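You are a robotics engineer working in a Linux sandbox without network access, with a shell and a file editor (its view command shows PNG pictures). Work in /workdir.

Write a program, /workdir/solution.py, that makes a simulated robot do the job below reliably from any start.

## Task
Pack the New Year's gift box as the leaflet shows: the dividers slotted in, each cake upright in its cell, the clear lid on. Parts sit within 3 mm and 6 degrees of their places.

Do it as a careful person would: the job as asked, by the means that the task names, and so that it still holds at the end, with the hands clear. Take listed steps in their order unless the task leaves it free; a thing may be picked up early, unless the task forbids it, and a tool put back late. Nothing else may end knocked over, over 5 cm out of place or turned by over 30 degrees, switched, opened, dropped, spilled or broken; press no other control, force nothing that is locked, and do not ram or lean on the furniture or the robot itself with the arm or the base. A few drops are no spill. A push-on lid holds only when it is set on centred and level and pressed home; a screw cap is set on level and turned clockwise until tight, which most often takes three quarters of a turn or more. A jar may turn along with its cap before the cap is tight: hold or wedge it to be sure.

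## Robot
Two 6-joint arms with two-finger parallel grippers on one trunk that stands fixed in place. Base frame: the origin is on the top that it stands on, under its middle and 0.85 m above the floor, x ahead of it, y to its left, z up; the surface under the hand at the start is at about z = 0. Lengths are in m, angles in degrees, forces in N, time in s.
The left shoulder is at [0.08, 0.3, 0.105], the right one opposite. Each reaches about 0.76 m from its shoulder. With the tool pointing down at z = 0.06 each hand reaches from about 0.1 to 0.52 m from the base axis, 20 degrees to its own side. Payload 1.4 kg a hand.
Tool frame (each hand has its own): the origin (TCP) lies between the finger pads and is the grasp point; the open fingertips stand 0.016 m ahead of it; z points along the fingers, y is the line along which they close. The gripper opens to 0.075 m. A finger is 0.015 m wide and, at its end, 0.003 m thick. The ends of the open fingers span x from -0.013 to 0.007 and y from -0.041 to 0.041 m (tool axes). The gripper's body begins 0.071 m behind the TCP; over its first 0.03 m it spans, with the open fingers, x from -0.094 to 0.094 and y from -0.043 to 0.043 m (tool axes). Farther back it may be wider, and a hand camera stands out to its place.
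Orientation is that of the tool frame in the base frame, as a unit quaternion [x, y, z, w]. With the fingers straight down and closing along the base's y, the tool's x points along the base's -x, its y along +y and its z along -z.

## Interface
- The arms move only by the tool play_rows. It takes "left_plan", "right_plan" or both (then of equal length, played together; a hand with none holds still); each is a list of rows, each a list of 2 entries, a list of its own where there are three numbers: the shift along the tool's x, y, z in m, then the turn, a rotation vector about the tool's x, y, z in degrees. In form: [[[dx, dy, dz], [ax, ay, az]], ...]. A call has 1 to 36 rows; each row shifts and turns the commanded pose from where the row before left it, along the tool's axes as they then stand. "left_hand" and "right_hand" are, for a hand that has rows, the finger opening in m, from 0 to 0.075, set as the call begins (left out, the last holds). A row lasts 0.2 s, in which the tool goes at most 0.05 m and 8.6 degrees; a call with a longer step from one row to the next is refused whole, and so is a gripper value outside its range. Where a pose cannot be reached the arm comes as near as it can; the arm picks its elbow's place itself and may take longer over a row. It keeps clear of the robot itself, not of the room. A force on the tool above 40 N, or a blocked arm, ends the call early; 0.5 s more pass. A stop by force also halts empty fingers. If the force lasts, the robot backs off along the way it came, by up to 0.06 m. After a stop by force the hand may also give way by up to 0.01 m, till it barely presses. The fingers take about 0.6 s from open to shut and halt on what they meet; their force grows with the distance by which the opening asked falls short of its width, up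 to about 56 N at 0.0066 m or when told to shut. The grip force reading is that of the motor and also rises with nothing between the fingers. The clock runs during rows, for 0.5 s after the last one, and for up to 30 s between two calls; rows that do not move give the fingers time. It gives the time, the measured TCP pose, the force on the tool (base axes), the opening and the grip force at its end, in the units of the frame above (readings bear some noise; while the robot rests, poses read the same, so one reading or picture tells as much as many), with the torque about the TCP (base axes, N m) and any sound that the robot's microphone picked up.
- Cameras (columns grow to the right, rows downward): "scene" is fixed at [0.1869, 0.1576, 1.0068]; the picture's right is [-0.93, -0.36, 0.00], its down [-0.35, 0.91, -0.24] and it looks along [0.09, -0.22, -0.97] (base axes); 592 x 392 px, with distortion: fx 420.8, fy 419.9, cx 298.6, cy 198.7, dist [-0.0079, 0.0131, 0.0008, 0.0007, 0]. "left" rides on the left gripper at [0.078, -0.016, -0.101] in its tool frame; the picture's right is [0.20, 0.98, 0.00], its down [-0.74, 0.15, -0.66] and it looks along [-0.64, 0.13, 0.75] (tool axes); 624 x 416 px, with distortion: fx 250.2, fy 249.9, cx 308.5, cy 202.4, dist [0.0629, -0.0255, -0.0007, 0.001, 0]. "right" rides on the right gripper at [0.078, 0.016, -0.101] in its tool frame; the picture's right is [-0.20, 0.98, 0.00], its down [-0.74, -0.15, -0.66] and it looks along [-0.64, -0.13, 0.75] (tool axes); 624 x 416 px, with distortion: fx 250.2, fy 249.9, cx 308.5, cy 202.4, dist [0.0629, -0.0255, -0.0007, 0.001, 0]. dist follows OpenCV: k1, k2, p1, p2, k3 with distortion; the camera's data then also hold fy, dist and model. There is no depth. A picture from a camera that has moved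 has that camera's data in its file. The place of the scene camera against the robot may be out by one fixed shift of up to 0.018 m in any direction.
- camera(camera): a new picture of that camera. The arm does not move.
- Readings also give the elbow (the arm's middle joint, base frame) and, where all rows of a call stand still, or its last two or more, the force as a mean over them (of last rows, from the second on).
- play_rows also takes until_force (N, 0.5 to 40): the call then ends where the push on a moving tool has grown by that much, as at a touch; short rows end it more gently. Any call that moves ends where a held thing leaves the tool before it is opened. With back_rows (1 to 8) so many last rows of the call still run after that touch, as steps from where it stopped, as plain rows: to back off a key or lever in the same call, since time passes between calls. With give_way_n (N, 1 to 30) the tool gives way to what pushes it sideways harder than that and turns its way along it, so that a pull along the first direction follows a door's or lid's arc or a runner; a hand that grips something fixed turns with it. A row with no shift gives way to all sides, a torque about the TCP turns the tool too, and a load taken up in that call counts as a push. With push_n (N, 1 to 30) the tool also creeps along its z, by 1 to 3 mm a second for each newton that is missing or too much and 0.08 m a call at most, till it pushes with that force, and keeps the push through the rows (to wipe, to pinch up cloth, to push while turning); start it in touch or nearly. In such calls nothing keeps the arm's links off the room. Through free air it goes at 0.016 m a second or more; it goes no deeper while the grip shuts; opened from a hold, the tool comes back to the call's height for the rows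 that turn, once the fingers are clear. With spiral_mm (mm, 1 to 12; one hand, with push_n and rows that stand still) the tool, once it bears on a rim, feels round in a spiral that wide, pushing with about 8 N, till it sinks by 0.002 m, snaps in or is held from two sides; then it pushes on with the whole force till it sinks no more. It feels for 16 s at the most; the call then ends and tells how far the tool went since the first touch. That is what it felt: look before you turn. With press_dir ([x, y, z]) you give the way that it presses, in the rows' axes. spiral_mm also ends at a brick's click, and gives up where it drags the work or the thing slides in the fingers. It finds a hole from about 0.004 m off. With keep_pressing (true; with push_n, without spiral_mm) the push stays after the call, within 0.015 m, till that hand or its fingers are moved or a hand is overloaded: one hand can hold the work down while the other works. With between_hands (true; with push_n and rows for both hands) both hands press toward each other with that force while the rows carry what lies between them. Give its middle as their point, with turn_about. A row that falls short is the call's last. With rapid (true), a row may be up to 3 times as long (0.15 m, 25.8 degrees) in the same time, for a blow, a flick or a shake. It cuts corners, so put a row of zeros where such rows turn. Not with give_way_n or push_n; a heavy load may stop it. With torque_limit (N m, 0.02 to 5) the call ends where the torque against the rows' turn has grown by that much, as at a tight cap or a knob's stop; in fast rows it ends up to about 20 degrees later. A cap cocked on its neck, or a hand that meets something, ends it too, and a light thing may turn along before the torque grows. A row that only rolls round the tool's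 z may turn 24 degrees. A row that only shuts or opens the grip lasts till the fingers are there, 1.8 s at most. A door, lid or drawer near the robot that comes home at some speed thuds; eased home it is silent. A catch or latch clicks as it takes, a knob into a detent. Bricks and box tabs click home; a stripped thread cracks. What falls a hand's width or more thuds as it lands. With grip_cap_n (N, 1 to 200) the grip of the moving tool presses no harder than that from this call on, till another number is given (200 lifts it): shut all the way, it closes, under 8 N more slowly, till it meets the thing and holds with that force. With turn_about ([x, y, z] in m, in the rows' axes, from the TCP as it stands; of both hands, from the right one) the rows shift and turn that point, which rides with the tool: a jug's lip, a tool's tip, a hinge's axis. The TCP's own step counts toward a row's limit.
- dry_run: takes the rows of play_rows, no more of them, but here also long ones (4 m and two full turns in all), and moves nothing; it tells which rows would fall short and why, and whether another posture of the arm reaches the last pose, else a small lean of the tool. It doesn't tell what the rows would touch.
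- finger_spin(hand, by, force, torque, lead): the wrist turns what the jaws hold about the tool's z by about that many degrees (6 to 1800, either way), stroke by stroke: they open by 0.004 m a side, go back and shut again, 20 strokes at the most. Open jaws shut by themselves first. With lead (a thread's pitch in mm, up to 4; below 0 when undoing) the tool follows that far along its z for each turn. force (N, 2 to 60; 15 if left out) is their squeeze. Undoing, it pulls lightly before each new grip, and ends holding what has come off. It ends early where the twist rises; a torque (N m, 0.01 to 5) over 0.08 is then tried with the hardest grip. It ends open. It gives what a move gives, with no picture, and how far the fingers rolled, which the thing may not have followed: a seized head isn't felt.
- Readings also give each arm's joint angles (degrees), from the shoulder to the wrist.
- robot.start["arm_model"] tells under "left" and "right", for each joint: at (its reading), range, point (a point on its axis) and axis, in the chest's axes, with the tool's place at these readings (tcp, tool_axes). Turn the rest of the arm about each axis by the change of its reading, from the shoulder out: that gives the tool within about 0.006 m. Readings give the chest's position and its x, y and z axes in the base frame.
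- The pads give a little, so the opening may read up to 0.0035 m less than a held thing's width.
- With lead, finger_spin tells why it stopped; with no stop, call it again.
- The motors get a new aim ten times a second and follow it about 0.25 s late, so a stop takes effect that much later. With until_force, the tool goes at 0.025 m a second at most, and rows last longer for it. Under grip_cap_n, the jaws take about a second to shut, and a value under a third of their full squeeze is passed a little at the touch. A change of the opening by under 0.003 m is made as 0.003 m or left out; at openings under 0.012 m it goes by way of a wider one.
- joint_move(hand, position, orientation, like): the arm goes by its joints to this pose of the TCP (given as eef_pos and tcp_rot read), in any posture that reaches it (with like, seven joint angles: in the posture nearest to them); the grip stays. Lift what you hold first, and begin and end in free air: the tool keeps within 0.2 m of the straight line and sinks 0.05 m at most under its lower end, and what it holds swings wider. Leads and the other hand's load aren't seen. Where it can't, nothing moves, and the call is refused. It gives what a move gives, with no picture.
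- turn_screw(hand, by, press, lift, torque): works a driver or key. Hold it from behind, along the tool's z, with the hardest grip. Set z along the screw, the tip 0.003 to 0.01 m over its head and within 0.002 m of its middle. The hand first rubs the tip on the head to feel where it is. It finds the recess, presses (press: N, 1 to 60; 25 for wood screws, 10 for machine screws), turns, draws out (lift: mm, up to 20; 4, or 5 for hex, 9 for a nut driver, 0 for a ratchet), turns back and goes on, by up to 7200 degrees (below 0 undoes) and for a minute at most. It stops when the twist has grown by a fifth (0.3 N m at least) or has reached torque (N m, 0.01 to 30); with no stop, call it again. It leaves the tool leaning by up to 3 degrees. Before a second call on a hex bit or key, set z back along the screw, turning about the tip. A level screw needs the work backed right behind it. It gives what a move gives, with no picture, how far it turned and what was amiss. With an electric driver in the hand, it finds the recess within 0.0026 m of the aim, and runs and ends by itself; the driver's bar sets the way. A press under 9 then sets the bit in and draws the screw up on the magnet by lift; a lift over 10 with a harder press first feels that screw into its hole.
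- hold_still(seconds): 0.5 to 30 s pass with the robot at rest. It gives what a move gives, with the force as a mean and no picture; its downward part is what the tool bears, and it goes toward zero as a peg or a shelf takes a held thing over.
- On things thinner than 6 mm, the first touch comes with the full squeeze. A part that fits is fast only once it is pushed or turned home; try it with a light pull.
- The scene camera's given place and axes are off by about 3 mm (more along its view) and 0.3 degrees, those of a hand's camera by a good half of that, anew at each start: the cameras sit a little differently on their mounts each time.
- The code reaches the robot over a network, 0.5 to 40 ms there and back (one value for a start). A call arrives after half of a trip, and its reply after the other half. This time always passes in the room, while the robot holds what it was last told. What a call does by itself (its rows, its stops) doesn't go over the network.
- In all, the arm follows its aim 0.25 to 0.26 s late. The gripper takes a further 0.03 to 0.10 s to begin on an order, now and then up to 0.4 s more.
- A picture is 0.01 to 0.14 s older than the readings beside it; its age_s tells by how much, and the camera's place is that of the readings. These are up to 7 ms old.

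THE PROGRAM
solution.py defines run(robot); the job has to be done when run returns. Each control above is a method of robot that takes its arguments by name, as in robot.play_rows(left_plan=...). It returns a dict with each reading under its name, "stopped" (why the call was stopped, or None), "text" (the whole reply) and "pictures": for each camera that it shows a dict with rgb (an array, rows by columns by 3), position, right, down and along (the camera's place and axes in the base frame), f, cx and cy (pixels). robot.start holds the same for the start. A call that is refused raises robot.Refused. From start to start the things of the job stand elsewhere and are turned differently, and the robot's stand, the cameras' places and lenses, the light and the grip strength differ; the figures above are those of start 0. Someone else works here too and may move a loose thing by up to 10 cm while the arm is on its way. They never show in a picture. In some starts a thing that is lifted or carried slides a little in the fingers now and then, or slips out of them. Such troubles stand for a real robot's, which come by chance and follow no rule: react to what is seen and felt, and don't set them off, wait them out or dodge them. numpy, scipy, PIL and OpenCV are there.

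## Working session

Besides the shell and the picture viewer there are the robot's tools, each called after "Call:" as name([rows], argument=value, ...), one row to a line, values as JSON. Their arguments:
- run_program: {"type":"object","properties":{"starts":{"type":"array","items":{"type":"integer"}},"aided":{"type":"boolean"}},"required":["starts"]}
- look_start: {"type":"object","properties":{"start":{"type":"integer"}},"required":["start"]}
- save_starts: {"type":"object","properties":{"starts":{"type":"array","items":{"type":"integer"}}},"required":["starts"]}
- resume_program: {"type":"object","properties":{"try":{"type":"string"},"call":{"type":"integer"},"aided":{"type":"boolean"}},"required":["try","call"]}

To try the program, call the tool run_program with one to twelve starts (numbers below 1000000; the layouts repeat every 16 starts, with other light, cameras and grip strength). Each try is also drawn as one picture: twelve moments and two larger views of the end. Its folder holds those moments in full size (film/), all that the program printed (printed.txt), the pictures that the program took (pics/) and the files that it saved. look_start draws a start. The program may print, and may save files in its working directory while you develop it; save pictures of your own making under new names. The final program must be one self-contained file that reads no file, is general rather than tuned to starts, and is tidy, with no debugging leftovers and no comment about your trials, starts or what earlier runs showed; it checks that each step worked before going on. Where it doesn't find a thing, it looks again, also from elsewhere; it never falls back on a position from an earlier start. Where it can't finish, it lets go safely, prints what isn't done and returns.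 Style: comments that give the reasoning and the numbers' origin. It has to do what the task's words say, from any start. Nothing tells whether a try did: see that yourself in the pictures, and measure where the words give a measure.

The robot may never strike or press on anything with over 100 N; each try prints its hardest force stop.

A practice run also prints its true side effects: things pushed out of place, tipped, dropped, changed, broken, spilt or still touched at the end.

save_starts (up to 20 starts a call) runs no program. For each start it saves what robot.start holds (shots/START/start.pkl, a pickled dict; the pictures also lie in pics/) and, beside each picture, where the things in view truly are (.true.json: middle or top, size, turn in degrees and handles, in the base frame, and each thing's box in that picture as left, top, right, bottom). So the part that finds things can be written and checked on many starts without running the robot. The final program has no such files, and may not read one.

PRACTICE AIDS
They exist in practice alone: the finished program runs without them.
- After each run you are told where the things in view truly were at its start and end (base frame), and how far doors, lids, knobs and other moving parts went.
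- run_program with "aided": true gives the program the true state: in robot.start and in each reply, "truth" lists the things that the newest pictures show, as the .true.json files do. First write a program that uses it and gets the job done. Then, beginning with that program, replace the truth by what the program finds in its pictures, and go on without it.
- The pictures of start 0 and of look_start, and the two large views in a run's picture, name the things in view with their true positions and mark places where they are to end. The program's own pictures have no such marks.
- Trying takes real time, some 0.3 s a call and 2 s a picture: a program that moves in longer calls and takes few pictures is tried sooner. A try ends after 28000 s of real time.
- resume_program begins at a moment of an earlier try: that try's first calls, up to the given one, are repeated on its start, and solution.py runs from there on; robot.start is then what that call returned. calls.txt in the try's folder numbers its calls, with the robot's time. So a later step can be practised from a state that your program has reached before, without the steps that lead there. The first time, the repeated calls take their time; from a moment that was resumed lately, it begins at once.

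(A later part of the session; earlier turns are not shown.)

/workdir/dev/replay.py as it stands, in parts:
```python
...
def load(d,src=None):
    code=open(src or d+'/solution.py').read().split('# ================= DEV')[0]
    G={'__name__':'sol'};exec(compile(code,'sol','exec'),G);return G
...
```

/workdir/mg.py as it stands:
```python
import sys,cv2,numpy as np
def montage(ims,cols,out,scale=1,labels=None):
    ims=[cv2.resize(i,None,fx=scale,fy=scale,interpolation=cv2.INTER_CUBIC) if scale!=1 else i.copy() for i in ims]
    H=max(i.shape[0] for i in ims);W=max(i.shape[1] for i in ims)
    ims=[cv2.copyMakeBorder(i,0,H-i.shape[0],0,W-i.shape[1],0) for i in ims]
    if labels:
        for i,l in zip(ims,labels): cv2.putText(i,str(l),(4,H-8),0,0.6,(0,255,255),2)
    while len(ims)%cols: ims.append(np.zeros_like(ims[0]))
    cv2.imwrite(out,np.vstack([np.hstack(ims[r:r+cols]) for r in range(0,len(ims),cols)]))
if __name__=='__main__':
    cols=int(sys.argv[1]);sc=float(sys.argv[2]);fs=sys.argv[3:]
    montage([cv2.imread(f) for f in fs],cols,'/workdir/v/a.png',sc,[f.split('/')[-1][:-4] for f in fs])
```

View /workdir/v/a.png

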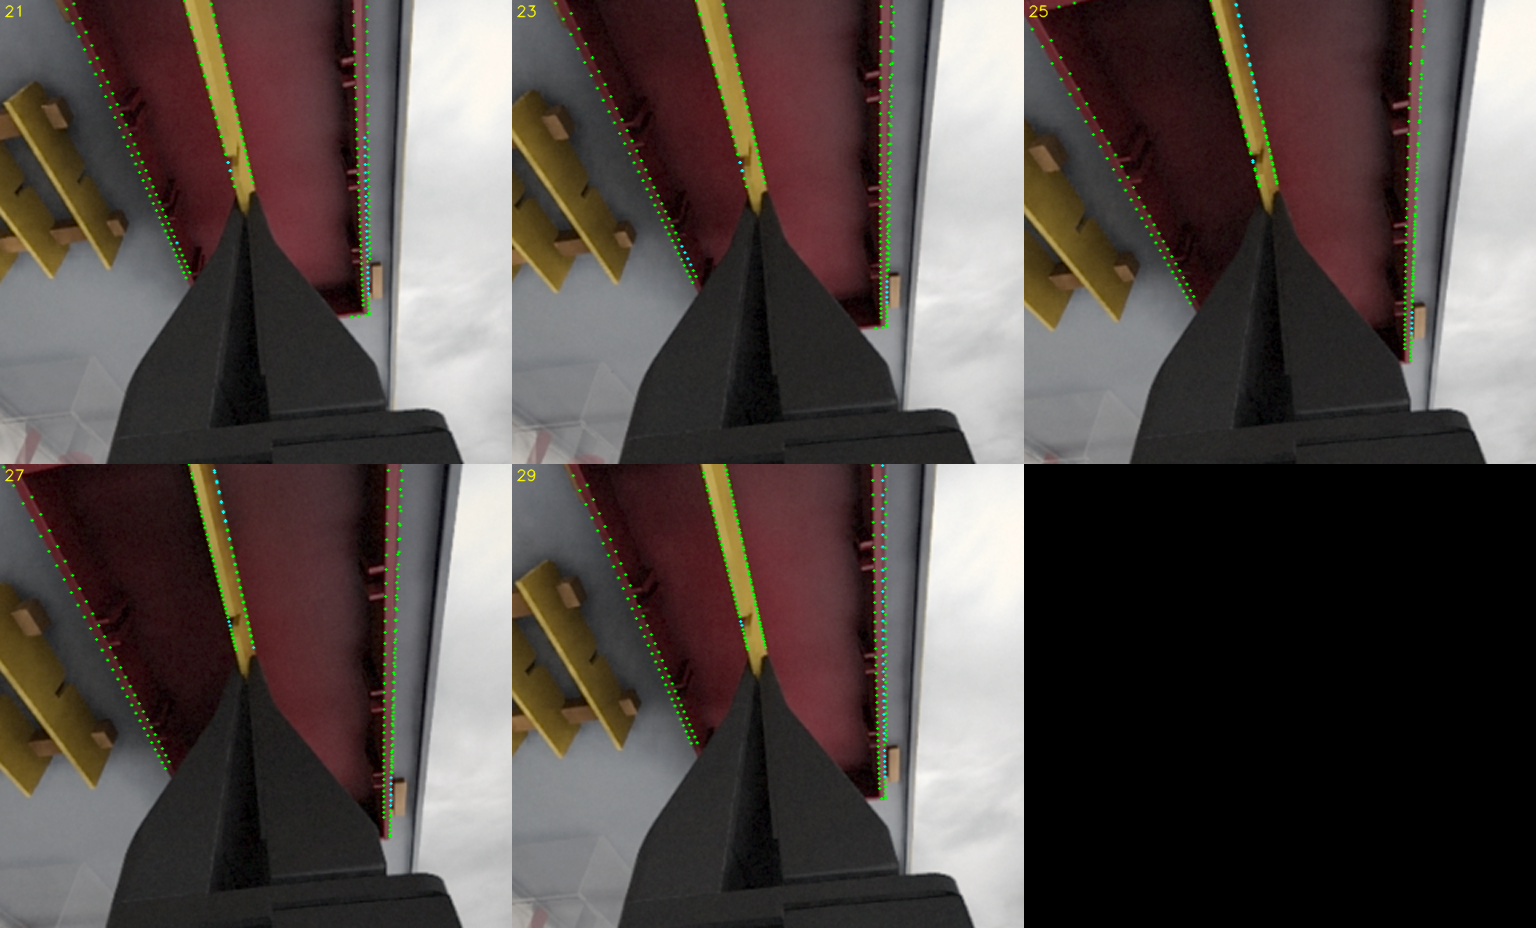

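```bash
cd /workdir/dev && for s in 0 8 1; do V=1 python3 replay.py 008_start$s 16 $([ $s = 1 ] && echo 100 || echo 42) | grep -E "fit gold|load" | grep -B2 load | grep -v '^--' | awk 'NR%3!=1' | paste - - | sed -E 's/fit gold//; s/load True box//; s/held \[[^]]*\]//; s/\t[0-9]+//' ; echo; done; python3 - <<'E'
import pickle
s,L=pickle.load(open('/workdir/runs/008_start8/log.pkl','rb'))
for n,k,r in L[-3:-1]: print(list(k),r['left_joint angles'],r['left_eef_pos'],r['right_joint angles'],r['right_eef_pos'],[l for l in r['text'].split('\n') if 'reach' in l])
E
```

```text
18  49/59 [0.1 0.1 0.7 0.1 -0.8 0.1] sd [0.3 0.2 1.6 0.2 0.8 0.2]  [178.6 -14.4 29.3 0.2 -0.2 90 ]  T [177.6 -17.4 27 ] tilt 0
21  59/61 [-0.5 0.2 -0 0.1 0 0.1] sd [0.2 0.2 1.6 0.2 0.7 0.2]  [-1.1 1.2 53.7 0.1 -0.1 89.9]  T [-2.3 1.6 51 ] tilt 1
23  58/61 [-0.5 0.1 0 0.1 0 0.1] sd [0.2 0.2 1.5 0.2 0.7 0.2]  [0.2 0.6 40.4 0 -2.8 90.1]  T [-0.2 1 33 ] tilt 3
25  38/52 [-0.2 0.1 -1.4 0.1 -0.1 0 ] sd [0.7 0.2 2.3 0.2 1.9 0.2]  [0.3 0.9 17.3 -0.1 -3.7 89.5]  T [-0.2 1 5 ] tilt 7
27  43/61 [1.2 0.1 -0.1 0.1 -3.5 0 ] sd [0.3 0.2 1.9 0.2 1 0.2]  [0.6 1.6 15.7 -1.1 -1.5 89.4]  T [-0.2 1 5 ] tilt 7
29  54/61 [1.7 0.1 1.3 0.1 -5.1 0 ] sd [0.5 0.2 2 0.2 1.5 0.2]  [-0.7 -1.6 44.7 0.1 -0 89.9]  T [-1.8 -1.4 36 ] tilt 6
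31  58/60 [2.1 0.1 2.7 0.1 -6.7 0.1] sd [0.2 0.2 1.6 0.2 0.7 0.2]  [-0.8 4.2 41 0.1 -8.7 90.4]  T [-1.6 2.8 25 ] tilt 9
33  59/60 [0.1 0.1 0.1 0.1 -0.2 0.1] sd [0.2 0.2 1.6 0.2 0.6 0.2]  [-1.4 1 38.5 0.4 -3.1 89.7]  T [-2 -0.4 31 ] tilt 3
35  58/60 [0.2 0.1 0.5 0.1 -0.6 0.1] sd [0.2 0.2 1.6 0.2 0.7 0.2]  [0.4 1.7 38.6 0 -3.5 90 ]  T [-0.2 1 31 ] tilt 4
37  36/60 [-0.1 0.1 -0.6 0 0.5 0 ] sd [0.6 0.2 2.2 0.2 1.7 0.2]  [0.4 -0.2 11.8 0.2 -2.1 90 ]  T [0.2 -1 6 ] tilt 3
39  37/60 [-0.4 0.1 -0.7 0 1 0 ] sd [0.6 0.2 2.1 0.2 1.6 0.2]  [0.3 0.2 7.9 -0.4 -0.4 90.1]  T [0 0 5.] tilt 2
41  59/60 [-0.2 0.1 -0.1 0.1 0.5 0.1] sd [0.2 0.2 1.6 0.2 0.6 0.2]  [0.5 -0.7 45.9 -0 0.6 89.9]  T [-0.8 -1.2 42 ] tilt 2

26  58/67 [-0 0.1 -0.8 0.1 0.8 -0 ] sd [0.8 0.2 1.6 0.2 1.2 0.2]  [179.9 -15.4 31.5 -0 0.1 89.7]  T [180.5 -15.1 30 ] tilt 1
29  66/67 [-0.4 0.1 -0.9 0.1 1 -0 ] sd [0.8 0.2 1.5 0.2 1.2 0.2]  [0.9 -1.2 56.7 0.4 0.5 89.9]  T [0.9 -1.1 54 ] tilt 1
31  65/67 [-0.4 0.1 -0.9 0.1 1.1 -0 ] sd [0.8 0.2 1.6 0.2 1.2 0.2]  [-0 0.8 39.5 -0.2 -2.8 90.4]  T [-0.9 1.1 34 ] tilt 3
33  54/56 [-0.5 0.1 -1.1 0.1 1 -0 ] sd [1.2 0.2 1.7 0.2 1.4 0.2]  [0.6 0.9 21.7 -0.1 -4 90 ]  T [0.1 1 14 ] tilt 4
35  66/67 [-0.1 0.2 -0.5 0.1 0.4 0 ] sd [0.7 0.2 1.5 0.2 1.2 0.1]  [-2.1 -1 45.1 0.4 0 90.2]  T [-3.1 -0.6 44 ] tilt 0
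37  65/67 [-0.1 0.1 -0.5 0.1 0.5 -0 ] sd [0.8 0.2 1.5 0.2 1.2 0.2]  [0.9 1.6 38.1 -0.3 -2.9 90.2]  T [0.2 2 33 ] tilt 3
39  55/57 [-0.4 0.1 -1 0.1 0.9 -0 ] sd [1.2 0.2 1.7 0.2 1.4 0.2]  [0.3 0.6 22.3 -0.1 -3.5 90.1]  T [0 0 16.] tilt 4
41  66/67 [-0.1 0.2 -0.4 0.1 0.3 -0 ] sd [0.8 0.2 1.5 0.2 1.2 0.2]  [-1.3 -0.2 45.7 0.5 -0.2 90.2]  T [-2 0.2 44 ] tilt 0

18  54/60 [0.1 0.1 -0.8 0.1 0.6 0 ] sd [0.4 0.2 1.8 0.2 1 0.2]  [179.5 -12.5 27.8 0.3 0.2 90.1]  T [179.6 -15.3 28 ] tilt 0
21  60/61 [-0.1 0.1 -0.3 0.1 0.4 -0 ] sd [0.3 0.2 1.6 0.2 0.8 0.2]  [-1 1.5 57.8 0.4 -0.3 89.9]  T [-1.2 1.9 56 ] tilt 0
23  56/61 [-0 0.2 -0.2 0.1 0.3 0 ] sd [0.3 0.2 1.7 0.2 0.9 0.2]  [0.3 1.1 39 0.4 -2.8 90.3]  T [0 0 34.] tilt 3
25  30/47 [-0.3 0 -1.3 0 1.5 -0 ] sd [1.1 0.2 2.5 0.2 2.1 0.2]  [0.6 -0.4 14.2 -0.1 -2.7 90 ]  T [0.1 -1 9 ] tilt 3
27  26/47 [-0.2 0 -0.9 0 1.1 0 ] sd [1.1 0.2 2.6 0.2 2.2 0.2]  [0.1 -0.7 6.5 -0.7 -0.2 90.1]  T [-0.9 -1.1 5 ] tilt 2
40  51/60 [-0 0.1 -0.4 0.1 0.1 -0.1] sd [0.3 0.2 1.5 0.2 0.8 0.2]  [82.3 -12.6 27.2 0.2 0.1 89.9]  T [82 -14.5 28 ] tilt 0
43  51/52 [-0.2 0.2 -0.1 0.1 0 -0.1] sd [0.3 0.2 1.5 0.2 0.8 0.2]  [1 45.2 56 0.1 0 0.2]  T [1.3 45.4 55 ] tilt 0
45  48/49 [-0.1 0.2 -0.2 0.1 -0.1 -0.1] sd [0.3 0.2 1.5 0.2 0.8 0.2]  [0.1 44.4 39.5 0.2 -0.2 0.1]  T [0.4 44.3 39 ] tilt 0
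47  28/46 [-0.1 0 -0.5 0 0.1 -0.1] sd [0.3 0.2 1.6 0.2 0.9 0.2]  [0.8 44.1 17.3 0 -0 0.1]  T [0.4 44.3 17 ] tilt 0
49  18/35 [0.5 0 -0.2 -0 -0.9 -0 ] sd [1 0.2 1.7 0.2 2.4 0.2]  [0.1 43.4 5.4 -0.1 -0.2 0.1]  T [-0.5 43.2 5 ] tilt 0
62  49/59 [-0.1 0.1 1.3 0.1 -0.1 -0 ] sd [0.4 0.2 1.5 0.2 1 0.2]  [113.7 -12.9 28.2 0.3 0.2 90.1]  T [114.2 -15.1 28 ] tilt 0
65  50/50 [-0.3 0.1 1.6 0.1 0 0 ] sd [0.3 0.2 1.5 0.2 0.8 0.2]  [0.5 1.7 52.5 0.3 -0.2 -0.1]  T [0.9 1.1 51 ] tilt 1
67  48/48 [-0.3 0.1 1.7 0.1 -0.1 0 ] sd [0.3 0.2 1.5 0.2 0.8 0.2]  [-0.6 0.2 39.2 -0 0.3 -0.2]  T [0 0 38.] tilt 0
69  24/41 [-0.3 -0 1.6 0 0.5 0 ] sd [0.5 0.2 1.6 0.2 1.1 0.2]  [0.6 -0.5 17.4 -0.3 0.1 -0.3]  T [1.1 -0.9 16 ] tilt 0
71  15/29 [-0.9 -0 1.3 -0 1.9 0 ] sd [1.5 0.2 2 0.2 3.1 0.2]  [-0.7 -0.1 6.1 0.2 0.4 0.3]  T [-1 -0.1 5 ] tilt 0
84  51/59 [-0.6 -0 1.8 0 0.8 0.1] sd [0.4 0.2 1.5 0.2 0.9 0.2]  [146.7 -12.3 28.6 0.4 0.7 90 ]  T [147.3 -14.7 28 ] tilt 1
87  50/50 [-0.8 -0 2.2 0.1 1 0.1] sd [0.3 0.2 1.5 0.2 0.9 0.2]  [1.4 -42.2 53.3 0.3 0.2 0 ]  T [1.5 -43.1 52 ] tilt 0
89  48/48 [-0.8 -0 2.4 0.1 0.9 0.1] sd [0.3 0.2 1.5 0.2 0.8 0.2]  [1.8 -43.9 40.8 0.1 -0.4 -0 ]  T [1.6 -44.1 39 ] tilt 1
91  37/37 [-2 0 1.9 0 3.4 0 ] sd [1 0.2 1.5 0.2 1.9 0.2]  [-3.6 -45.3 40.2 -0.2 0.7 -0.1]  T [-3.3 -45.6 39 ] tilt 1
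93  47/47 [-0.8 -0 2.4 0.1 1 0.1] sd [0.3 0.2 1.5 0.2 0.8 0.2]  [2 -43.6 38.9 0.2 -0.6 -0 ]  T [1.6 -44.1 37 ] tilt 1
95  49/49 [-1 -0 2.3 0.1 1.3 0.1] sd [0.3 0.2 1.5 0.2 0.8 0.2]  [-0.8 -45.1 39.5 -0.1 0.2 -0 ]  T [-1.3 -45.4 38 ] tilt 0
97  22/40 [-1.2 -0 2.3 -0 2 0 ] sd [0.6 0.2 1.6 0.2 1.4 0.2]  [0.5 -44.1 17.2 -0 0 -0.1]  T [0.6 -44.2 16 ] tilt 0
99  14/29 [-1.6 -0 2.4 -0 2.7 0 ] sd [1.5 0.2 2 0.2 3.1 0.2] load False box [-0.4 -44.4 6.2 -0.1 0.1 -0.1]  T [-0.4 -44.3 5 ] tilt 0
Traceback (most recent call last):
  File "<stdin>", line 3, in <module>
KeyError: 'left_joint angles'
```

```bash
cd /workdir/dev && python3 - <<'E'
import pickle
s,L=pickle.load(open('/workdir/runs/008_start8/log.pkl','rb'))
for n,k,r in L[-4:]:
  if n!='camera': print(list(k),r['left_joint angles'],r['left_eef_pos'],r['right_joint angles'],r['right_eef_pos'],[l for l in r['text'].split('\n') if 'reach' in l])
E
python3 replay.py 008_start4 170 193 176 192; cp ../v/a.png ../v/b.png; python3 replay.py 008_start1 208 236 212 232
```

```text
['left_plan'] [52.0, 26.0, 0.0, 80.7, 54.5, 87.4, -2.1] [0.316, -0.037, 0.0875] [-18.8, -7.1, 0.0, 105.0, 79.6, 90.4, 0.6] [0.2536, -0.3666, 0.1511] []
['left_plan', 'left_hand'] [14.9, -27.5, 0.0, 132.8, 59.4, 86.9, -4.4] [0.2241, 0.2502, 0.089] [-18.8, -7.1, 0.0, 105.0, 79.6, 90.4, 0.6] [0.2536, -0.3666, 0.1511] ["left hand out of reach, approached as far as the arm can: row 13 (row 13: the arm would meet the robot's body; short by 0.006 m and 1.0 degrees)"]
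170 go r z110 miss [-2.3 0.2 -0.8 -0 -0.2 -0 ]
171 go r z110 miss [-0.5 1.2 0.6 -0.4 0.2 -0 ]
171 > set_in right 
171 > aim right 
172 load True box [21.9 -19.8 55.2 0.4 0.3 29.9] held [14 0.2 41 ] T [22 -20.2 54 ] tilt 0 91/104 59/63 61/64
173 go r z93 miss [1 -1 -0.3 0.1 0.3 0.3]
174 load True box [22 -23.4 38.9 -0.2 0.2 29.3] held [14 0.1 41 ] T [22.8 -24.2 38 ] tilt 0 96/116 58/63 57/64
175 go r z75 miss [1.3 -0.7 -0.3 0.2 0.1 0.1]
176 load True box [21.7 -23.6 21 -0.1 0.2 29.4] held [14.1 0.1 40.9] T [21.8 -23.2 20 ] tilt 0 119/124 22/42 22/36
177 go r z61 miss [0.8 1.3 -0 -0.2 0.1 -0.1]
177 > aim right 
178 load False box [20.8 -21.7 5.8 0.1 0.2 29.7] held [14.1 0.1 40.9] T [21.9 -22.2 5 ] tilt 0 119/126 12/26 12/24
178 < aim False
178 < set_in False
put again strawberry cake
179 go r z101 miss [2.3 -0.4 0.8 -0.1 0.5 0.1]
179 > set_in right 
179 > aim right 
180 load True box [19.9 -22.5 45.1 0.1 0.2 29.6] held [13.9 0.1 41 ] T [19.8 -23.1 44 ] tilt 0 94/110 57/63 56/64
181 go r z93 miss [0.6 -0.9 -0.5 0 -0.1 0.3]
182 load True box [22 -23.1 39.1 0 -0.1 29.3] held [13.9 0.1 41.1] T [22.8 -23.2 38 ] tilt 0 98/115 57/63 55/64
183 go r z75 miss [0.2 0.4 0.1 0 -0.1 0 ]
184 load True box [22 -22 21 -0 0.2 29.6] held [14.1 0.1 40.9] T [22.9 -22.2 20 ] tilt 0 119/125 23/43 27/38
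185 go r z61 miss [0.4 -0.1 -0.5 0 0.1 0 ]
185 > aim right 
186 load False box [21.4 -22.5 6.6 -0 0.1 29.5] held [14.1 0.1 40.9] T [21.8 -23.2 6 ] tilt 0 118/124 12/28 12/23
186 < aim False
186 < set_in False
put again strawberry cake
187 go r z101 miss [2.5 0.1 1.8 -0 0.4 0 ]
187 > set_in right 
187 > aim right 
188 load True box [20.7 -22.8 44.1 0 0.1 29.5] held [13.9 0.1 41.1] T [20.8 -23.1 43 ] tilt 0 92/111 56/63 54/64
189 go r z75 miss [-0.9 -0.1 -0.8 0 -0.4 0.1]
190 load True box [22.7 -21.6 22 -0 -0.1 29.5] held [14.1 0 41 ] T [22.9 -22.2 21 ] tilt 0 121/125 23/45 22/41
191 go r z61 miss [1.4 -0.1 0.2 0.1 0.1 0 ]
191 > aim right 
192 load False box [21 -22.7 5.7 -0 0.1 29.5] held [14.1 0 41 ] T [21.8 -23.2 5 ] tilt 0 120/128 12/26 12/23
192 < aim False
192 < set_in False
put again strawberry cake
193 go r z101 miss [2.4 0.1 1 0 0.4 0 ]
193 < put False
Not done: put failed
put again green tea cake
put again strawberry cake
208 go r z115 miss [-1.5 0.1 1.1 -0 -0.3 0 ]
209 go r z151 miss [-0.7 0.6 0.8 0.1 0.2 -0.5]
210 go l z147 miss [0.3 -0.8 -0.6 0 -0 -0.3]
212 go l z122 miss [-0.5 -0.6 -0.8 0.2 -0.1 0.5]
214 go l z122 miss [0.6 0.3 3.3 0.4 0.3 -0.2]
216 go l z112 miss [0.6 1 1.7 0.1 0.3 0.2]
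218 go l z88 miss [2.2 0.3 -0.2 -0.1 0 -0.1]
219 thing True [25.1 324.6 -3.4 0 0 -17.1] T [30.3 323.9 0 ] tilt 0 0/0 74/84
220 go l z69 miss [0.3 0.2 -1.7 -0.1 0 -0 ]
221 thing True [25.6 324.3 -4.1 0 0 -17.1] T [30.3 323.9 0 ] tilt 0 0/0 71/84
222 go l z52 miss [0.8 0.1 -0.9 -0.1 0 0 ]
223 thing True [24.9 324.1 -3.9 0 0 -17.1] T [30.3 323.9 0 ] tilt 0 0/0 62/73
224 fingers (0, 3.5) 28.1 5.9
225 go l z81 miss [1.4 0 2.2 -0 0.1 -0 ]
226 load True box [24 324.2 23.9 -0.3 0.2 -17.1] held [8.6 -0.8 42.7] T [29.2 324.8 27 ] tilt 1 0/0 33/50 34/51
226 > put left 
227 go l z108 miss [0.4 -0 1.1 0 -0 0 ]
228 go l z108 miss [1.2 -1.5 -0.6 0.2 0.1 -0 ]
228 > set_in left 
228 > aim left 
229 load True box [-23.9 68.6 54.6 -0.4 0.7 -56.4] held [8.6 -0.6 42.6] T [-23.3 68.9 55 ] tilt 1 118/123 25/48 28/50
230 go l z93 miss [-0.7 -0.6 -0.8 -0.2 -0.1 0.1]
231 load False box [-21.6 64.5 39.7 0.1 -0.2 -55.7] held [8.6 -0.6 42.6] T [-21.9 65.1 39 ] tilt 1 122/124 21/45 25/47
231 < aim False
231 < set_in False
put again canele
232 go l z101 miss [2.2 -0.3 2.5 -0.2 0.6 0.2]
232 > set_in left 
232 > aim left 
233 load False box [-23.2 67.3 43.9 0.2 0.5 -56.1] held [8.6 -0.6 42.6] T [-23.2 67.9 43 ] tilt 1 120/125 18/45 20/47
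233 < aim False
233 < set_in False
put again canele
234 go l z101 miss [1.9 0.7 2.5 0 0.6 0.1]
234 > set_in left 
234 > aim left 
235 load False box [-22.2 67.9 43.8 -0 0.6 -56 ] held [8.6 -0.6 42.6] T [-22.2 68 44 ] tilt 1 123/125 17/46 22/45
235 < aim False
235 < set_in False
put again canele
236 go l z101 miss [2.5 -1.2 3.3 0.1 0.7 -0.3]
236 < put False
Not done: put failed
```

View /workdir/v/b.png

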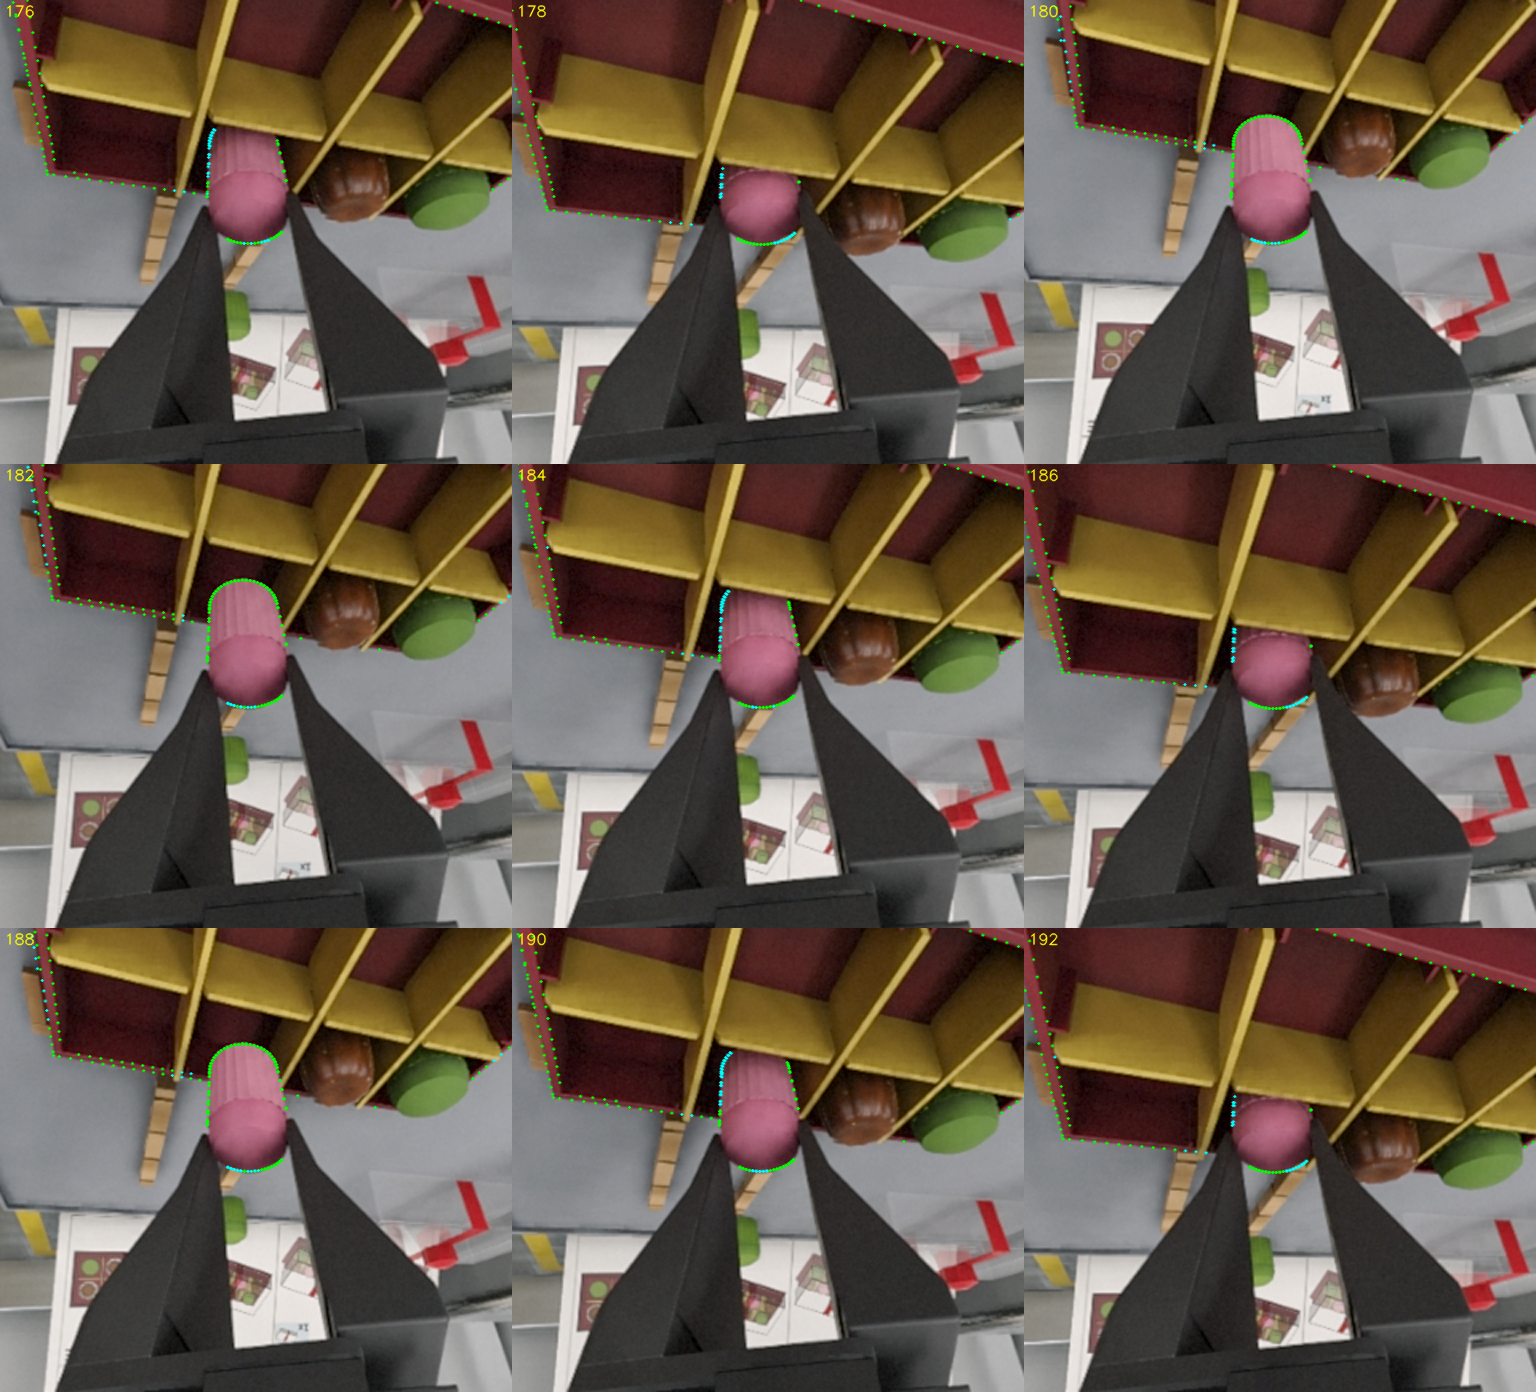

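```bash
cd /workdir/dev && BOX="(230,90,380,220)" S=3.2 python3 replay.py 008_start1 0 0 221 235 >/dev/null; python3 - <<'E'
import pickle
for s in (1,4,8):
    st,L=pickle.load(open(f'/workdir/runs/008_start{s}/log.pkl','rb'))
    for i,(n,k,r) in enumerate(L):
        if k.get('grip_cap_n')==3.5:
            h='left' if 'left_plan' in k else 'right'
            print(s,i+1,h,[(round(x[2][h+'_opening']*1000,1),x[2][h+'_grip_force']) for x in L[i:i+9] if x[0]!='camera'][:5],round(r['time']-[x[2]['time'] for x in L[:i] if 'time' in x[2]][-1],1))
E
```

```text
1 110 right [(29.7, 2.5), (29.7, 2.8), (29.7, 3.0), (29.7, 2.5), (29.7, 2.3)] 2.1
1 139 right [(28.6, 5.6), (28.6, 5.9), (28.6, 5.5), (28.6, 5.7), (28.6, 5.4)] 3.1
1 162 right [(28.4, 13.8), (25.9, 7.6), (25.9, 7.2), (25.9, 7.5), (25.9, 7.4)] 2.6
1 193 right [(28.1, 7.1), (28.1, 6.5), (28.1, 6.8), (28.1, 7.1), (28.1, 7.0)] 2.6
1 224 left [(28.1, 5.9), (28.1, 6.5), (28.1, 6.0), (28.1, 6.1), (28.1, 6.1)] 3.2
4 121 left [(26.5, 14.4), (25.4, 6.3), (25.4, 6.3), (25.4, 6.4), (25.4, 6.3)] 3.0
4 144 left [(28.3, 7.4), (28.3, 7.9), (28.3, 7.3), (28.3, 7.0), (28.3, 7.4)] 2.7
4 167 right [(27.7, 12.1), (26.4, 5.9), (26.4, 6.0), (26.4, 5.8), (26.4, 6.0)] 2.4
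8 136 left [(27.7, 7.9), (27.1, 5.2), (27.1, 4.6), (27.1, 4.6), (27.1, 4.9)] 2.4
8 157 left [(28.4, 5.9), (28.4, 6.1), (28.4, 6.0), (28.4, 6.1), (28.4, 6.1)] 3.1
```

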